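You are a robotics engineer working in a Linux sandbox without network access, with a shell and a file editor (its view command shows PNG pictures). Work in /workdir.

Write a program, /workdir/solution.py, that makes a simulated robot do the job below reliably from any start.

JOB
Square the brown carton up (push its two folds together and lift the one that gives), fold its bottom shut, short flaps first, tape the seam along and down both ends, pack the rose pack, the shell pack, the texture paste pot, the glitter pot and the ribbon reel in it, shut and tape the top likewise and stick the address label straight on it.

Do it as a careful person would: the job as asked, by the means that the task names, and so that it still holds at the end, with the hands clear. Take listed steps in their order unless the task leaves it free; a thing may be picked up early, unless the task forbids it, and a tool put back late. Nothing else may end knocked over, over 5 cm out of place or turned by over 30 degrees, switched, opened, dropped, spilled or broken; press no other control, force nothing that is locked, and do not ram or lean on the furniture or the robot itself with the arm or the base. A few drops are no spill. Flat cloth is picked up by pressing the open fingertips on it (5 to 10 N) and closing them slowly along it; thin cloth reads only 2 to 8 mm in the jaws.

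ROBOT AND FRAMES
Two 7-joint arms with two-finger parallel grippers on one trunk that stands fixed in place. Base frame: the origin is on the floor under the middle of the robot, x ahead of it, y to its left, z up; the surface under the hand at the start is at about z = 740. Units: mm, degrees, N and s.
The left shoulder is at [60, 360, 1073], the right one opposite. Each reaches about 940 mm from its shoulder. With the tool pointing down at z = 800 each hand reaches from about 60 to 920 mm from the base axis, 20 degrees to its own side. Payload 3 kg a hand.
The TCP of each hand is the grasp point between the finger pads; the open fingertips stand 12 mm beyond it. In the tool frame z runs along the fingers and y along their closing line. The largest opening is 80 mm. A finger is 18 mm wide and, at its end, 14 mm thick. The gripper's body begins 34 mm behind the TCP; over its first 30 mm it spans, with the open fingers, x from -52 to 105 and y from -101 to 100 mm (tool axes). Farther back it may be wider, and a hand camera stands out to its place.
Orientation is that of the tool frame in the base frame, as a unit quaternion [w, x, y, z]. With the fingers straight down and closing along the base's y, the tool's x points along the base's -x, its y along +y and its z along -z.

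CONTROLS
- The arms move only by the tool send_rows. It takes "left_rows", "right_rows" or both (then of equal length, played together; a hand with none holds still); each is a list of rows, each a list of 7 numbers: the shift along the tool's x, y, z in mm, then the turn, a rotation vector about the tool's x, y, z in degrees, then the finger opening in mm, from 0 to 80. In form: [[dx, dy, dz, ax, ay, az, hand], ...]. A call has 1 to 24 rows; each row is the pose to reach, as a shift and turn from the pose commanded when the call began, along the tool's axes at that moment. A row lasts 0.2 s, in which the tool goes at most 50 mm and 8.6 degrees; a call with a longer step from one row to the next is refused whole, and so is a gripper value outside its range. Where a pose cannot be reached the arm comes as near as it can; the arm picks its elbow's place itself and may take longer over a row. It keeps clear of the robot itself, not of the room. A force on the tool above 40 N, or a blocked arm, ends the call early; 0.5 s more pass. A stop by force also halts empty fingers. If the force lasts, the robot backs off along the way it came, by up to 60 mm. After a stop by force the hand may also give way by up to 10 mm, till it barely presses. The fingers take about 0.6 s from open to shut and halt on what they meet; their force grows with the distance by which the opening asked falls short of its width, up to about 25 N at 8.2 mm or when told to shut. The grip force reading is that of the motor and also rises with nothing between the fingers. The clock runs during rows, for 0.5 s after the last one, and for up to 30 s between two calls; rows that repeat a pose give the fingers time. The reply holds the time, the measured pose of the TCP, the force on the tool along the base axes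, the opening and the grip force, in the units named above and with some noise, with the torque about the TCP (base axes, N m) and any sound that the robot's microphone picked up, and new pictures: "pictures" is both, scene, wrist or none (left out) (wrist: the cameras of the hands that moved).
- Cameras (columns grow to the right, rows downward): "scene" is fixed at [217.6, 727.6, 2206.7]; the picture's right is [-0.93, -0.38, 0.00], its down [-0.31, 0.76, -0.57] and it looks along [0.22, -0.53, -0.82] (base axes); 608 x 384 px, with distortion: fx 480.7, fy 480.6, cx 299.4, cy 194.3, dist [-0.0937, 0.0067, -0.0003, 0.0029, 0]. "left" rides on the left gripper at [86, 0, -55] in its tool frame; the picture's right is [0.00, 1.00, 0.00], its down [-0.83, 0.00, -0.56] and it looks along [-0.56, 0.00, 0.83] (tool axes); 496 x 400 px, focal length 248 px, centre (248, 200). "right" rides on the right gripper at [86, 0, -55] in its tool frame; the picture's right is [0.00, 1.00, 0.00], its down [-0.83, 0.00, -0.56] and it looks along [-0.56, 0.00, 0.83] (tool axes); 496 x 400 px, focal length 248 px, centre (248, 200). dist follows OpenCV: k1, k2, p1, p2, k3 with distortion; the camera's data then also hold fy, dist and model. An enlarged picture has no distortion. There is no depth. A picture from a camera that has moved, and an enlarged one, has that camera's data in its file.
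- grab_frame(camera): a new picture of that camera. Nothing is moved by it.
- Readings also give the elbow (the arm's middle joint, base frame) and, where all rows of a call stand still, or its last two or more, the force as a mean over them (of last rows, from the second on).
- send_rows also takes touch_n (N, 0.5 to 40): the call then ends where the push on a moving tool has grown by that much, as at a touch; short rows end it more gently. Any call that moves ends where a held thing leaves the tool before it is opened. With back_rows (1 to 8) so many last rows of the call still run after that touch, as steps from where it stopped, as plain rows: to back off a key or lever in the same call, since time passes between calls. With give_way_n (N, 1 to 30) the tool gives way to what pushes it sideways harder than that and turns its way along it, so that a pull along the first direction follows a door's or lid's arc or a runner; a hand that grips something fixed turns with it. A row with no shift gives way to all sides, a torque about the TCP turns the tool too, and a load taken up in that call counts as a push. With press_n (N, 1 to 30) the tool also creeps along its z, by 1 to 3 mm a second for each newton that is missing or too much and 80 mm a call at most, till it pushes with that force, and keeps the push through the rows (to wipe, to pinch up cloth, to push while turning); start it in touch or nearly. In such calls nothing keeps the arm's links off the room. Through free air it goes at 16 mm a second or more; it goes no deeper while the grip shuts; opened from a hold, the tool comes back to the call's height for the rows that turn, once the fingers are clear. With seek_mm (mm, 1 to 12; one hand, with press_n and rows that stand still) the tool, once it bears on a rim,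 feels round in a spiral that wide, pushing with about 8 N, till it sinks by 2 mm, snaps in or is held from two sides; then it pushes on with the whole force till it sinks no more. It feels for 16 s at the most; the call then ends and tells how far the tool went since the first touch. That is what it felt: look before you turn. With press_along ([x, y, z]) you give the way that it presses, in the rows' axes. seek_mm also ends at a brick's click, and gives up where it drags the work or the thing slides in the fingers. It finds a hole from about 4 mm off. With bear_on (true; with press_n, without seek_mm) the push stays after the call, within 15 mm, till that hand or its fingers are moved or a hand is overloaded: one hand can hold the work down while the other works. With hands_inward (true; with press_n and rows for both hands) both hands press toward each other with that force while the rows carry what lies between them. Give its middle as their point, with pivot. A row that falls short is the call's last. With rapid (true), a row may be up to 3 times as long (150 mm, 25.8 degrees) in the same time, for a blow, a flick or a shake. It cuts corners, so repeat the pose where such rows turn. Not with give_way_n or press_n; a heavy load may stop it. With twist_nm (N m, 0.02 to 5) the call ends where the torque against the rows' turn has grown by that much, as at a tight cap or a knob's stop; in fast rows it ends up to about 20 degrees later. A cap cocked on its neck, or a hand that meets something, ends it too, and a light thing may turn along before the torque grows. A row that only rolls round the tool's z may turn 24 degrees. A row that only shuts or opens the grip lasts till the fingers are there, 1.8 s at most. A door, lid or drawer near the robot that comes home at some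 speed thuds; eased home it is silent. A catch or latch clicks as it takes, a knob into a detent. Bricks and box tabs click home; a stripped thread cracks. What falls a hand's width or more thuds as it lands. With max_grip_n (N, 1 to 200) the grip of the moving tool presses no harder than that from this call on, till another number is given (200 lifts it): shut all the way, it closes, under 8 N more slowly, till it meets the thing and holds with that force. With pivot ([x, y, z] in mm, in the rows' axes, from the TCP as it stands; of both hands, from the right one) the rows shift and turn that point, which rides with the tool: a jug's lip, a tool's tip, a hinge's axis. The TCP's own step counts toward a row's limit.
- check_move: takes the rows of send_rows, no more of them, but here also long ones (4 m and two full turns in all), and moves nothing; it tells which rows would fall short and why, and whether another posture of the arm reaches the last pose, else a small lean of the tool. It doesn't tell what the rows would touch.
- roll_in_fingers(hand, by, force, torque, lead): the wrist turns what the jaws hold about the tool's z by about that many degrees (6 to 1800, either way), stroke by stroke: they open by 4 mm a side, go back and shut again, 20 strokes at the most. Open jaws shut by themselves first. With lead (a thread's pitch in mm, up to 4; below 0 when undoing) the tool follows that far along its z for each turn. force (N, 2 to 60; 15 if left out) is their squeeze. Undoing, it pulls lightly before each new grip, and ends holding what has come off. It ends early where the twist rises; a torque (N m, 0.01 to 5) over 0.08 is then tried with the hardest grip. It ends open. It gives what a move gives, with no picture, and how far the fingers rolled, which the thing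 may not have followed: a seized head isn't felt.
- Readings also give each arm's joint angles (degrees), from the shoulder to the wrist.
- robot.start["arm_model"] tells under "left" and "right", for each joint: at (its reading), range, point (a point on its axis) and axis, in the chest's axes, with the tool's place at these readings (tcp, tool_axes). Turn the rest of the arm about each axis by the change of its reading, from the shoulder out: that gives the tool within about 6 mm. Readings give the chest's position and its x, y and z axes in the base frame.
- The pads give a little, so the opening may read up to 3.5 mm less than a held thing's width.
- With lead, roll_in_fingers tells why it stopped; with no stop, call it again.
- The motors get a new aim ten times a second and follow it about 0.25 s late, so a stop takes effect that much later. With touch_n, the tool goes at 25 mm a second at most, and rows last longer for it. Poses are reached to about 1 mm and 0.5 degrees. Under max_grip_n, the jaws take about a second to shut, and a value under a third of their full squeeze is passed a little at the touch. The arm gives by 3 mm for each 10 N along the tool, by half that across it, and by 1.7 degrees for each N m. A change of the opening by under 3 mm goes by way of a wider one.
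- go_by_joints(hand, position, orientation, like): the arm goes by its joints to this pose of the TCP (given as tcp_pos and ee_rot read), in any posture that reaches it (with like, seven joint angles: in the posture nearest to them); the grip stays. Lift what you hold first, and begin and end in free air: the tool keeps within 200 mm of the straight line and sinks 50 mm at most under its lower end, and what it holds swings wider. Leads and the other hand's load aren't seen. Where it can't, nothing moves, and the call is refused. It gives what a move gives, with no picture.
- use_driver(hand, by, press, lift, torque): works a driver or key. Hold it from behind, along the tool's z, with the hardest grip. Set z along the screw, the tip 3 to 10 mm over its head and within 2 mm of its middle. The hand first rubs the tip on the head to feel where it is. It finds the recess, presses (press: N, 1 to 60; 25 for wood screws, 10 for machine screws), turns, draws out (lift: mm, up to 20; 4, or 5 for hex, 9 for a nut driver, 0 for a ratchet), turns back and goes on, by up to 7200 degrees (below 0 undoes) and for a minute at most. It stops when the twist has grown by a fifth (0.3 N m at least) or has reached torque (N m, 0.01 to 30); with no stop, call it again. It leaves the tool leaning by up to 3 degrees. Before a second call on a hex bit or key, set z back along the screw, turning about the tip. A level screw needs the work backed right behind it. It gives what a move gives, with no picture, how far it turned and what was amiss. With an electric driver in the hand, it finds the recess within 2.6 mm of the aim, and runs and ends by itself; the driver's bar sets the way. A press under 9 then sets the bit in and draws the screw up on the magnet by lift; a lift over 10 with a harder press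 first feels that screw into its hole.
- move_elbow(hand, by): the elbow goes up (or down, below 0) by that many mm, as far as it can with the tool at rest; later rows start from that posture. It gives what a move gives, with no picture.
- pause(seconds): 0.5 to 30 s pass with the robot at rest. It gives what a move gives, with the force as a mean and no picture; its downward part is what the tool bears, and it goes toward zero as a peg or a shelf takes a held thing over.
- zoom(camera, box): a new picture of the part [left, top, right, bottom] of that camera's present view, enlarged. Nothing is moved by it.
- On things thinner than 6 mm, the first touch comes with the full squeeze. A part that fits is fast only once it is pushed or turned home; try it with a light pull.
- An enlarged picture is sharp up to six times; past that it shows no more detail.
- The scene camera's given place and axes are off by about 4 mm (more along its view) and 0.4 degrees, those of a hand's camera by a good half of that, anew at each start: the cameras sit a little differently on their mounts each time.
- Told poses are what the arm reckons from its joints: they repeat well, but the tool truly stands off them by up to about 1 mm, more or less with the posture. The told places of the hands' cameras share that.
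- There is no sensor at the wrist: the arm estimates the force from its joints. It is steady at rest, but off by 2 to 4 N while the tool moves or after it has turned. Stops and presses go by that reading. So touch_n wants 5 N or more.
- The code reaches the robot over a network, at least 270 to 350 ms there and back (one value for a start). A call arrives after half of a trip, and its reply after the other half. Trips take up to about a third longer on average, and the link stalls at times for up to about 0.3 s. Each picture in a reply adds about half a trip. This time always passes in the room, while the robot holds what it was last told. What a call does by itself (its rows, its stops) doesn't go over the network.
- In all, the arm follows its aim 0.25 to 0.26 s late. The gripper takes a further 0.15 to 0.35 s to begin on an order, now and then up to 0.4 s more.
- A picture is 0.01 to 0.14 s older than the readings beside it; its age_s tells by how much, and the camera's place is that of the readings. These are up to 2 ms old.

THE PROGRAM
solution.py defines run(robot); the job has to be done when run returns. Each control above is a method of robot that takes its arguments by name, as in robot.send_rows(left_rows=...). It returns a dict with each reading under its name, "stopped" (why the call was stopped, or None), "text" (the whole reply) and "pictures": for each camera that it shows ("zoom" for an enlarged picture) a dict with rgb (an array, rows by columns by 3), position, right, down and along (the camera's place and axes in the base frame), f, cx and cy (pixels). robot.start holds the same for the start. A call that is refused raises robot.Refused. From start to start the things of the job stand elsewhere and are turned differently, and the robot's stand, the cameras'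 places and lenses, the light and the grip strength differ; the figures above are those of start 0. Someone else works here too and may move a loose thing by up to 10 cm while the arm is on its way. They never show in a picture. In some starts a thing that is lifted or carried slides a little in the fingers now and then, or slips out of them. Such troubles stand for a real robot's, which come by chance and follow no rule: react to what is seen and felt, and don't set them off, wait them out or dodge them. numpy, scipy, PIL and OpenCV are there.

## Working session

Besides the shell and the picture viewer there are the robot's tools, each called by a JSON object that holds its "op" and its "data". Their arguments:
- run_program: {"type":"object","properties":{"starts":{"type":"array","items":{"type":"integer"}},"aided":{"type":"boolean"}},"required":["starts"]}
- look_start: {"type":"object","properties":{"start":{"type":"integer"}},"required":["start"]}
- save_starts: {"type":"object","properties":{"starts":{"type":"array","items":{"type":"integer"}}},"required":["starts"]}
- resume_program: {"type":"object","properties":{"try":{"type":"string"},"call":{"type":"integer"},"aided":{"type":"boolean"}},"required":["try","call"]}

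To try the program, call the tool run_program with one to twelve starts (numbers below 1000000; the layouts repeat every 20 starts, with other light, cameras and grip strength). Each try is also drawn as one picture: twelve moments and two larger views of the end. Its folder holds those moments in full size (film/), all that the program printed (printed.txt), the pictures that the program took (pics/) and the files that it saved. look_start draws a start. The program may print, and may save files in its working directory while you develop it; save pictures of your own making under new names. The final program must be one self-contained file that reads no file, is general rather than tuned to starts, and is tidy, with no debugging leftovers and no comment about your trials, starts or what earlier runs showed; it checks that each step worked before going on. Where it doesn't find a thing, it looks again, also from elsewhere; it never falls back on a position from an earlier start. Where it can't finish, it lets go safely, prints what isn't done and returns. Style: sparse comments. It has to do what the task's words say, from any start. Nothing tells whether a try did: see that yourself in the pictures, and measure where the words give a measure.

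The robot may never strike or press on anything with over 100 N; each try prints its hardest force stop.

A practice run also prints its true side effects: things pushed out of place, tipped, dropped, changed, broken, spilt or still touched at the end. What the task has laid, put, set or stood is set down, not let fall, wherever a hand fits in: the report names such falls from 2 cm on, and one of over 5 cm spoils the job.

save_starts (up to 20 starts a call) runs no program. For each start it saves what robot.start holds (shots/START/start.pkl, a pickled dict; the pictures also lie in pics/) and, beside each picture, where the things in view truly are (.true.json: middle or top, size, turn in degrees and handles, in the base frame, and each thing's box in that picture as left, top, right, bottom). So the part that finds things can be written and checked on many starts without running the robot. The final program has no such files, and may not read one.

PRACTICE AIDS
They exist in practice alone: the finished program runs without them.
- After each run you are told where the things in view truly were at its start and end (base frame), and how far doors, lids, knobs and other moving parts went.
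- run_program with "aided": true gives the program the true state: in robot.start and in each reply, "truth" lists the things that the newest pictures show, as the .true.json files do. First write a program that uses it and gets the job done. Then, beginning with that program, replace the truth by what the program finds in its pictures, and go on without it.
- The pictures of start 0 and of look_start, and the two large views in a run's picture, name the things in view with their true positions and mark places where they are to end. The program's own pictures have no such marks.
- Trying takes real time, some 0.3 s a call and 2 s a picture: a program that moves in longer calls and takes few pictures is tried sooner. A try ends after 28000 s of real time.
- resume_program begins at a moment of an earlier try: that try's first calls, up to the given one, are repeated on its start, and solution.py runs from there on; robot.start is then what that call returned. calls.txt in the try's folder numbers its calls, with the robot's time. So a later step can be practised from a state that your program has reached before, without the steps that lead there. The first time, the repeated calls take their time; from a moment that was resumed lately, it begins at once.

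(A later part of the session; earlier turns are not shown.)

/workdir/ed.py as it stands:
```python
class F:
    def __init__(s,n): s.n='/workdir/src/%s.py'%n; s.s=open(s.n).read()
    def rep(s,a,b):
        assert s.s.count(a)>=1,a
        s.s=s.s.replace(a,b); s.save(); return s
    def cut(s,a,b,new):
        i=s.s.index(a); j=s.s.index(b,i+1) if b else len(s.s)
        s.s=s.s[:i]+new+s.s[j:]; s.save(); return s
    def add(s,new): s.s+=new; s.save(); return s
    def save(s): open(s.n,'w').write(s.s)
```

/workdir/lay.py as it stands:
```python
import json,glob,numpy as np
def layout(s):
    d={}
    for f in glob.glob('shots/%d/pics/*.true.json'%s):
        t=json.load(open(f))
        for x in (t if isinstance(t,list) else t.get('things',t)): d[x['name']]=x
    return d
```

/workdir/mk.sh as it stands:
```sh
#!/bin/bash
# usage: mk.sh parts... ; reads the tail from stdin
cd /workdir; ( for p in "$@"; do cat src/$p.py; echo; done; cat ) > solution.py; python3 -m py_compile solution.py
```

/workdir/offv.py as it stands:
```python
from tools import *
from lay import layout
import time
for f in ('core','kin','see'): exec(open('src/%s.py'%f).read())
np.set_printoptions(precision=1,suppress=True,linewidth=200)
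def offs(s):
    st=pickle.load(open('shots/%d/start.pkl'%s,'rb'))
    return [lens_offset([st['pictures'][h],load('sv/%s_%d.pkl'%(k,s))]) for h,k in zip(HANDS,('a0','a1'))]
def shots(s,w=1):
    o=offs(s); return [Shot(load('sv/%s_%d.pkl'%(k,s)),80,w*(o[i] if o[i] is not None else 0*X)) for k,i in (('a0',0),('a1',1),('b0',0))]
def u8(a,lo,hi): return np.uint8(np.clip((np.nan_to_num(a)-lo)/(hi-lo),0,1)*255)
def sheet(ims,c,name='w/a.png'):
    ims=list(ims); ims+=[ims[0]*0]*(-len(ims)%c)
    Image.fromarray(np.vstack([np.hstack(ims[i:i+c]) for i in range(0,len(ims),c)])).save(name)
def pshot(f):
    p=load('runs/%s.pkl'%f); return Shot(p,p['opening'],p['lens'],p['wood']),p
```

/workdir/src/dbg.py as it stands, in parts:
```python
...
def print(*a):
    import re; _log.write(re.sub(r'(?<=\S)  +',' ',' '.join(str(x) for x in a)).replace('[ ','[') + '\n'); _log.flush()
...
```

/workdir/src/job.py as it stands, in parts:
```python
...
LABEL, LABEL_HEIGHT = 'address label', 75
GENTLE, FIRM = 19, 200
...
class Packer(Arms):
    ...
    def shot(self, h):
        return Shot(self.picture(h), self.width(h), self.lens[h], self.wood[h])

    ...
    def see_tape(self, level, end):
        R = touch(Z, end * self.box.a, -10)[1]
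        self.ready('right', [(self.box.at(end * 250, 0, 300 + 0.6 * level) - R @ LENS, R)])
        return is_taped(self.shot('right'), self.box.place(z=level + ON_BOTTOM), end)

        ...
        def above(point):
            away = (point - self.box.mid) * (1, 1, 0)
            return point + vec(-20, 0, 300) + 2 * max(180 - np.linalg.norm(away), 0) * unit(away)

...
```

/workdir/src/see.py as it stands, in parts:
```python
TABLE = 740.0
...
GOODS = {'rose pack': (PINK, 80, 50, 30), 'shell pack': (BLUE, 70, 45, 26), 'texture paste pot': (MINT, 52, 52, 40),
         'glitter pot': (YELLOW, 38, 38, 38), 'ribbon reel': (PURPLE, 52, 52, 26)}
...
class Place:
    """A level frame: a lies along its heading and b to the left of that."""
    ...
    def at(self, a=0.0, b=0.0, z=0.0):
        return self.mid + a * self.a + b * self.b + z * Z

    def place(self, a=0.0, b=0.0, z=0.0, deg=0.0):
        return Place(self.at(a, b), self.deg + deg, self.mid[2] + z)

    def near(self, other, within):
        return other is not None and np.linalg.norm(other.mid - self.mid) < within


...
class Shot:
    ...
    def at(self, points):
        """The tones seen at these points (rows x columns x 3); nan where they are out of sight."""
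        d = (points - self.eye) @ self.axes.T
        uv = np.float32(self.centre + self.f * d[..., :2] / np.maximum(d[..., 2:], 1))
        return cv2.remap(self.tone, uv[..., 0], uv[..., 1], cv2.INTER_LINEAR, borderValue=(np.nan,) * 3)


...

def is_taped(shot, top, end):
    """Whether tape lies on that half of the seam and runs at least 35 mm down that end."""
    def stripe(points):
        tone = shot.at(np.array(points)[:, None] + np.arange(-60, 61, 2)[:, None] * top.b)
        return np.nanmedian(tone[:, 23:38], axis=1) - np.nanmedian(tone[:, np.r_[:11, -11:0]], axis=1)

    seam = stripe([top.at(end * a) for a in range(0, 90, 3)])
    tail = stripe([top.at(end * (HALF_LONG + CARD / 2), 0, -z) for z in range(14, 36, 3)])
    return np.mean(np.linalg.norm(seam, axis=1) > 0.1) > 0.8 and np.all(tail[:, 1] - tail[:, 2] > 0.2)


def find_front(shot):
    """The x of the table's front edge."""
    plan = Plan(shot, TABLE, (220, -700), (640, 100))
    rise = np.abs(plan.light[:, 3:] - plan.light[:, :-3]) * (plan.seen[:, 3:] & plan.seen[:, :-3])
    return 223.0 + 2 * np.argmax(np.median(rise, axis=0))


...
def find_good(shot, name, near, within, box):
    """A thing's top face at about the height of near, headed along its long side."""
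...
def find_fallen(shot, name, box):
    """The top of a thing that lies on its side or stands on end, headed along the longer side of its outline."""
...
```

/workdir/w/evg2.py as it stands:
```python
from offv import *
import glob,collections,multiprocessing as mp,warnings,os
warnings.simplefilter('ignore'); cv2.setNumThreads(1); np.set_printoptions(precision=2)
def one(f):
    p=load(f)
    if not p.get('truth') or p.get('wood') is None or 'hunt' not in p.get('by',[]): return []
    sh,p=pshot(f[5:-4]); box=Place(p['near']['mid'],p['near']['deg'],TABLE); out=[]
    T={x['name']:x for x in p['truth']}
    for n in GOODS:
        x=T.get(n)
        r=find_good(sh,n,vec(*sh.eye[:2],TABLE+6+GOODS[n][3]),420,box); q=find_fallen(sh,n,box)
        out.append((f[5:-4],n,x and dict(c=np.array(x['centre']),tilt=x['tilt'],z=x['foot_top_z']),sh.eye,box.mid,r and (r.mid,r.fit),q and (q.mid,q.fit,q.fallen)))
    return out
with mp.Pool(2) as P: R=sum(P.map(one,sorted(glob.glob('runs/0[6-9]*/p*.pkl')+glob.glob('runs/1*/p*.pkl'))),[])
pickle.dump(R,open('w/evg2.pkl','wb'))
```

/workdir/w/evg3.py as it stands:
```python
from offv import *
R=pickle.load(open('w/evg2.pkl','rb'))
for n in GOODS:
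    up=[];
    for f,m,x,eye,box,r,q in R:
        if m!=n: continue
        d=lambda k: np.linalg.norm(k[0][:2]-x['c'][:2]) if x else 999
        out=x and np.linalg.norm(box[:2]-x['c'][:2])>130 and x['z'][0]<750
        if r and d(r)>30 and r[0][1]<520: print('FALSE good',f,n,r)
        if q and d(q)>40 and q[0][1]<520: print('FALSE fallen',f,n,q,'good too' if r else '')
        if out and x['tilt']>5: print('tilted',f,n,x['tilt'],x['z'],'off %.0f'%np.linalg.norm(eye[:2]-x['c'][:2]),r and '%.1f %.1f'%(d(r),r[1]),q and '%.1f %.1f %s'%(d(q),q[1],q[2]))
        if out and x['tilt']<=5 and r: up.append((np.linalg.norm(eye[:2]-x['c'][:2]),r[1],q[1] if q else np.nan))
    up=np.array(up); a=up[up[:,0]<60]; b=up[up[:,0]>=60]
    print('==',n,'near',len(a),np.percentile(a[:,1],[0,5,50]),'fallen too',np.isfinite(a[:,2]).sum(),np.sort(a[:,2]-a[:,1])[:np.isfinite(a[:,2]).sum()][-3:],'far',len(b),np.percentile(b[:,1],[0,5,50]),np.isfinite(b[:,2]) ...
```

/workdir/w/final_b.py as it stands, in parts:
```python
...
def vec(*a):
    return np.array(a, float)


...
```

View /workdir/w/a.png

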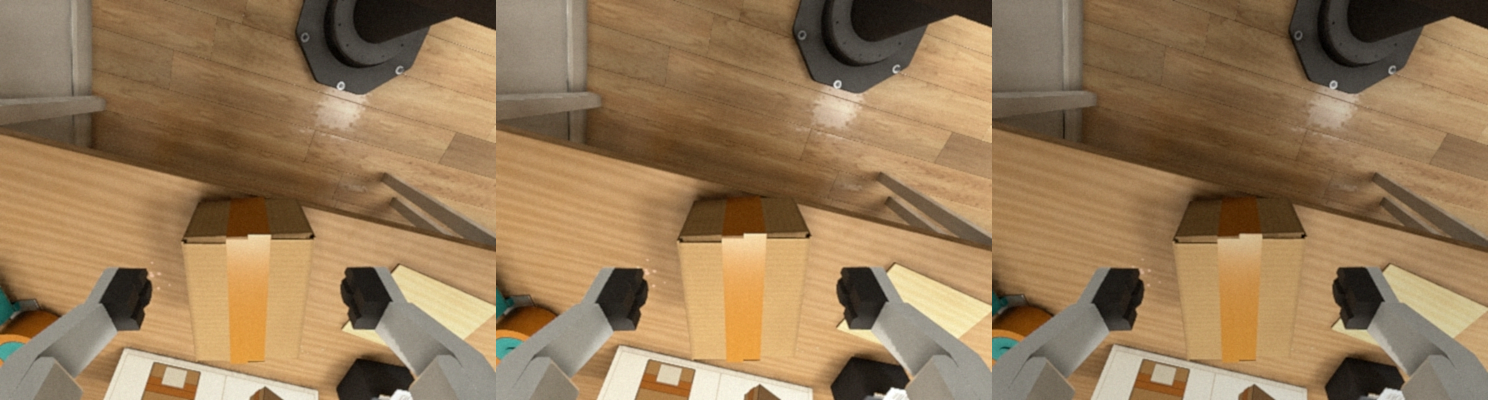

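```bash
cd /workdir; python3 - <<'E'
from ed import F
F('see').cut("def is_taped(","def find_front",'''def is_taped(overhead, aslant, top, end):
    """Whether tape lies on that half of the seam, which glare may hide in one shot, and runs 35 mm or more down that end."""
    def stripe(shot, points):
        tone = shot.at(np.array(points)[:, None] + np.arange(-60, 61, 2)[:, None] * top.b)
        return np.nanmedian(tone[:, 23:38], axis=1) - np.nanmedian(tone[:, np.r_[:11, -11:0]], axis=1)

    seam = [stripe(shot, [top.at(end * a) for a in range(0, 90, 3)]) for shot in (overhead, aslant)]
    tail = stripe(aslant, [top.at(end * (HALF_LONG + CARD / 2), 0, -z) for z in range(14, 36, 3)])
    return np.any(np.linalg.norm(seam, axis=2) > 0.1, axis=0).mean() > 0.8 and np.all(tail[:, 1] - tail[:, 2] > 0.2)


''')
F('job').rep("is_taped(self.shot('right'),","is_taped(self.view, self.shot('right'),")
E
python3 - <<'E' 2>&1 | tail -40
from offv import *
import glob,re,warnings
warnings.simplefilter('ignore')
HALF_LONG,CARD=101.75,3.5
R=[]
for lg in sorted(glob.glob('runs/0[7-9]*/log.txt')+glob.glob('runs/1*/log.txt')):
    run=lg[5:-8]; last=None
    for l in open(lg):
        m=re.match(r'\s+p(\d+) ',l)
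        if not m: continue
        k=int(m.group(1))
        if 'see_box' in l: last=k
        if 'see_tape' in l and last:
            try: shot,p=pshot(run+'/p%02d'%k); over,_=pshot(run+'/p%02d'%last)
            except Exception as e: continue
            n=p['near']; top=Place(n['mid'],n['deg'],TABLE+52.45+(121.7 if p['step']=='tape1' else 52.45))
            end=np.sign((shot.eye-top.mid)@top.a)
            def stripe(shot,points):
                tone = shot.at(np.array(points)[:, None] + np.arange(-60, 61, 2)[:, None] * top.b)
                return np.nanmedian(tone[:, 23:38], axis=1) - np.nanmedian(tone[:, np.r_[:11, -11:0]], axis=1)
            s=np.linalg.norm([stripe(x,[top.at(end * a) for a in range(0, 90, 3)]) for x in (over,shot)],axis=2)
            tail = stripe(shot,[top.at(end * (HALF_LONG + CARD / 2), 0, -z) for z in range(14, 36, 3)])
            R.append((run,k,p['step'],end,(s[0]>.1).mean(),(s[1]>.1).mean(),np.any(s>.1,axis=0).mean(),np.isnan(s[0]).mean(),(tail[:,1]-tail[:,2]).min(),np.median(tail[:,1]-tail[:,2]),is_taped(over,shot,top,end)))
print(len(R))
for i in (5,6,8):
    print('worst by',i)
    for r in sorted(R,key=lambda r:r[i])[:8]: print('  ',*r[:4],*['%.2f'%x for x in r[4:]])
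print(max(r[7] for r in R))
E
```

```text
Traceback (most recent call last):
  File "<stdin>", line 23, in <module>
  File "<string>", line 274, in is_taped
NameError: name 'HALF_LONG' is not defined
```

```bash
cd /workdir; cat > w/evt.py <<'E'
exec(open('offv.py').read()); exec(open('src/job.py').read())
import glob,re,warnings
warnings.simplefilter('ignore')
R=[]
for lg in sorted(glob.glob('runs/0[7-9]*/log.txt')+glob.glob('runs/1*/log.txt')):
    run=lg[5:-8]; last=None
    for l in open(lg):
        m=re.match(r'\s+p(\d+) ',l)
        if not m: continue
        k=int(m.group(1))
        if 'see_box' in l: last=k
        if 'see_tape' in l and last:
            try: shot,p=pshot(run+'/p%02d'%k); over,_=pshot(run+'/p%02d'%last)
            except Exception as e: continue
            n=p['near']; top=Place(n['mid'],n['deg'],TABLE+52.45+(121.7 if p['step']=='tape1' else 52.45))
            end=np.sign((shot.eye-top.mid)@top.a)
            def stripe(shot,points):
                tone = shot.at(np.array(points)[:, None] + np.arange(-60, 61, 2)[:, None] * top.b)
                return np.nanmedian(tone[:, 23:38], axis=1) - np.nanmedian(tone[:, np.r_[:11, -11:0]], axis=1)
            s=np.linalg.norm([stripe(x,[top.at(end * a) for a in range(0, 90, 3)]) for x in (over,shot)],axis=2)
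            tail = stripe(shot,[top.at(end * (HALF_LONG + CARD / 2), 0, -z) for z in range(14, 36, 3)])
            R.append((run,k,p['step'],end,(s[0]>.1).mean(),(s[1]>.1).mean(),np.any(s>.1,axis=0).mean(),np.isnan(s[0]).mean(),(tail[:,1]-tail[:,2]).min(),np.median(tail[:,1]-tail[:,2]),is_taped(over,shot,top,end)))
print(len(R))
for i in (5,6,8):
    print('worst by',i)
    for r in sorted(R,key=lambda r:r[i])[:8]: print('  ',*r[:4],*['%.2f'%x for x in r[4:]])
print(max(r[7] for r in R))
E
python3 - < w/evt.py 2>&1 | tail -32
```

```text
148
worst by 5
   094_start342 81 tape2 -1.0 0.40 0.40 0.40 0.00 -0.06 -0.02 0.00
   094_start342 86 tape2 -1.0 0.40 0.40 0.40 0.00 -0.05 -0.01 0.00
   094_start356 67 tape2 -1.0 1.00 0.77 1.00 0.00 0.98 1.07 1.00
   102_start340 11 tape2 -1.0 1.00 0.77 1.00 0.00 0.99 1.03 1.00
   102_start340 15 tape2 -1.0 1.00 0.77 1.00 0.00 0.96 1.05 1.00
   094_start356 71 tape2 -1.0 1.00 0.80 1.00 0.00 0.98 1.05 1.00
   102_start340 19 tape2 -1.0 1.00 0.80 1.00 0.00 1.00 1.03 1.00
   082_start221 54 tape2 -1.0 1.00 0.83 1.00 0.00 1.09 1.10 1.00
worst by 6
   094_start342 81 tape2 -1.0 0.40 0.40 0.40 0.00 -0.06 -0.02 0.00
   094_start342 86 tape2 -1.0 0.40 0.40 0.40 0.00 -0.05 -0.01 0.00
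   074_start212 16 tape1 -1.0 1.00 1.00 1.00 0.00 1.19 1.20 1.00
   074_start212 17 tape1 1.0 0.90 1.00 1.00 0.00 1.04 1.07 1.00
   074_start212 45 tape2 -1.0 1.00 0.90 1.00 0.00 1.11 1.12 1.00
   074_start212 46 tape2 1.0 1.00 1.00 1.00 0.00 1.01 1.03 1.00
   074_start213 15 tape1 -1.0 1.00 1.00 1.00 0.00 1.08 1.16 1.00
   074_start213 16 tape1 1.0 0.93 1.00 1.00 0.00 1.06 1.10 1.00
worst by 8
   094_start342 81 tape2 -1.0 0.40 0.40 0.40 0.00 -0.06 -0.02 0.00
   094_start342 86 tape2 -1.0 0.40 0.40 0.40 0.00 -0.05 -0.01 0.00
   080_start235 25 tape1 -1.0 1.00 1.00 1.00 0.00 0.00 0.01 0.00
   080_start235 21 tape1 -1.0 1.00 1.00 1.00 0.00 0.01 0.03 0.00
   080_start235 17 tape1 -1.0 1.00 1.00 1.00 0.00 0.02 0.04 0.00
   080_start219 16 tape1 1.0 1.00 1.00 1.00 0.00 0.58 0.62 1.00
   081_start219 17 tape1 1.0 0.97 1.00 1.00 0.00 0.60 0.63 1.00
   082_start239 17 tape1 1.0 0.93 1.00 1.00 0.00 0.60 0.66 1.00
0.0
```

```bash
cd /workdir; python3 - <<'E'
from ed import F
J=F('job')
J.rep('''then all over the table, and trusts only what it also sees from above."""''','''then all over the table, till two sightings agree."""''')
J.rep("""        for eye in ([above(np.mean(near, axis=0))] if near else []) + eyes:
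""","""        sightings = [self.things.get(name)]
        for eye in ([above(np.mean(near, axis=0))] if near else []) + eyes:
""")
J.rep("""                if np.linalg.norm(above(top.mid) - eye) < 25:
                    return top
""","""                if any(top.near(other, 25) for other in sightings):
                    return top
                sightings.append(top)
""")
J.cut("""        found = {name: find_good(shot, name, vec(""","        found[LABEL]","""        def upright(name, foot):
            return find_good(shot, name, vec(*shot.eye[:2], TABLE + foot + GOODS[name][3]), 420, self.box)

        found = {name: upright(name, ON_BOARD) for name in GOODS if name not in self.packed}
        if wanted in found:
            found[wanted] = found[wanted] or find_fallen(shot, wanted, self.box) or upright(wanted, ON_ANOTHER)
""")
J.rep("GENTLE, FIRM = 19, 200","ON_BOARD, ON_ANOTHER = 6, 34\nGENTLE, FIRM = 19, 200")
J.rep("""            now = top.place(z=40)  # it may lie on another thing
""","""            now = top.place(z=ON_ANOTHER)
""")
J.rep("on_top + (top.mid[2] - now.mid[2] - 12) * Z","on_top + (TABLE - 6 + GOODS[name][3] - now.mid[2]) * Z")
E
./mk.sh core kin see job main </dev/null; (timeout 570 python3 - < w/evg2.py; python3 - < w/evg3.py | grep -v "^tilted" | cut -c1-170 | tail -40)
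```

```text
FALSE good 062_start106/p31 rose pack (array([ 456.9, -182.1,  776. ]), np.float64(-14.606800079345703))
FALSE fallen 068_start205/p22 rose pack (array([629.8, 360.9, 823. ]), -19.0, 'end') good too
FALSE fallen 081_start219/p28 rose pack (array([444.7, 302.8, 823. ]), -12.09002685546875, 'end') 
FALSE fallen 081_start219/p31 rose pack (array([443. , 350.8, 823. ]), -7.448566436767578, 'end') 
FALSE good 082_start255/p38 rose pack (array([349.1, 412.2, 776. ]), np.float64(-17.36980438232422))
== rose pack near 30 [-4.1 -2.1 -1. ] fallen too 1 [-18.4] far 16 [-2.6 -2.5 -1.3] 0
FALSE fallen 069_start205/p02 shell pack (array([521.4, 169.1, 813. ]), -16.000009536743164, 'end') 
== shell pack near 42 [-3.8 -3.6 -1.7] fallen too 0 [] far 49 [-4.  -3.5 -1.7] 0
== texture paste pot near 53 [-7.4 -5.8 -4.9] fallen too 53 [-6.8 -6.6 -5.6] far 68 [-21.5  -6.4  -4.8] 34
== glitter pot near 48 [-7.3 -6.1 -4.4] fallen too 48 [4.3 4.8 6.2] far 122 [-14.7  -7.1  -5. ] 97
== ribbon reel near 80 [-4.9 -3.7 -1.7] fallen too 0 [] far 256 [-20.6  -9.9  -3.3] 0
```

```bash
cd /workdir; cp solution.py w/final_c.py; nohup sh -c '(cat w/evg.py; echo "R=report(False)") | nice python3 - > w/evg.out 2>&1' >/dev/null 2>&1 & sleep 1; wc solution.py; python3 -m pyflakes solution.py 2>&1 | head
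```

```text
 1457  9670 73480 solution.py
python3.13: No module named pyflakes
```

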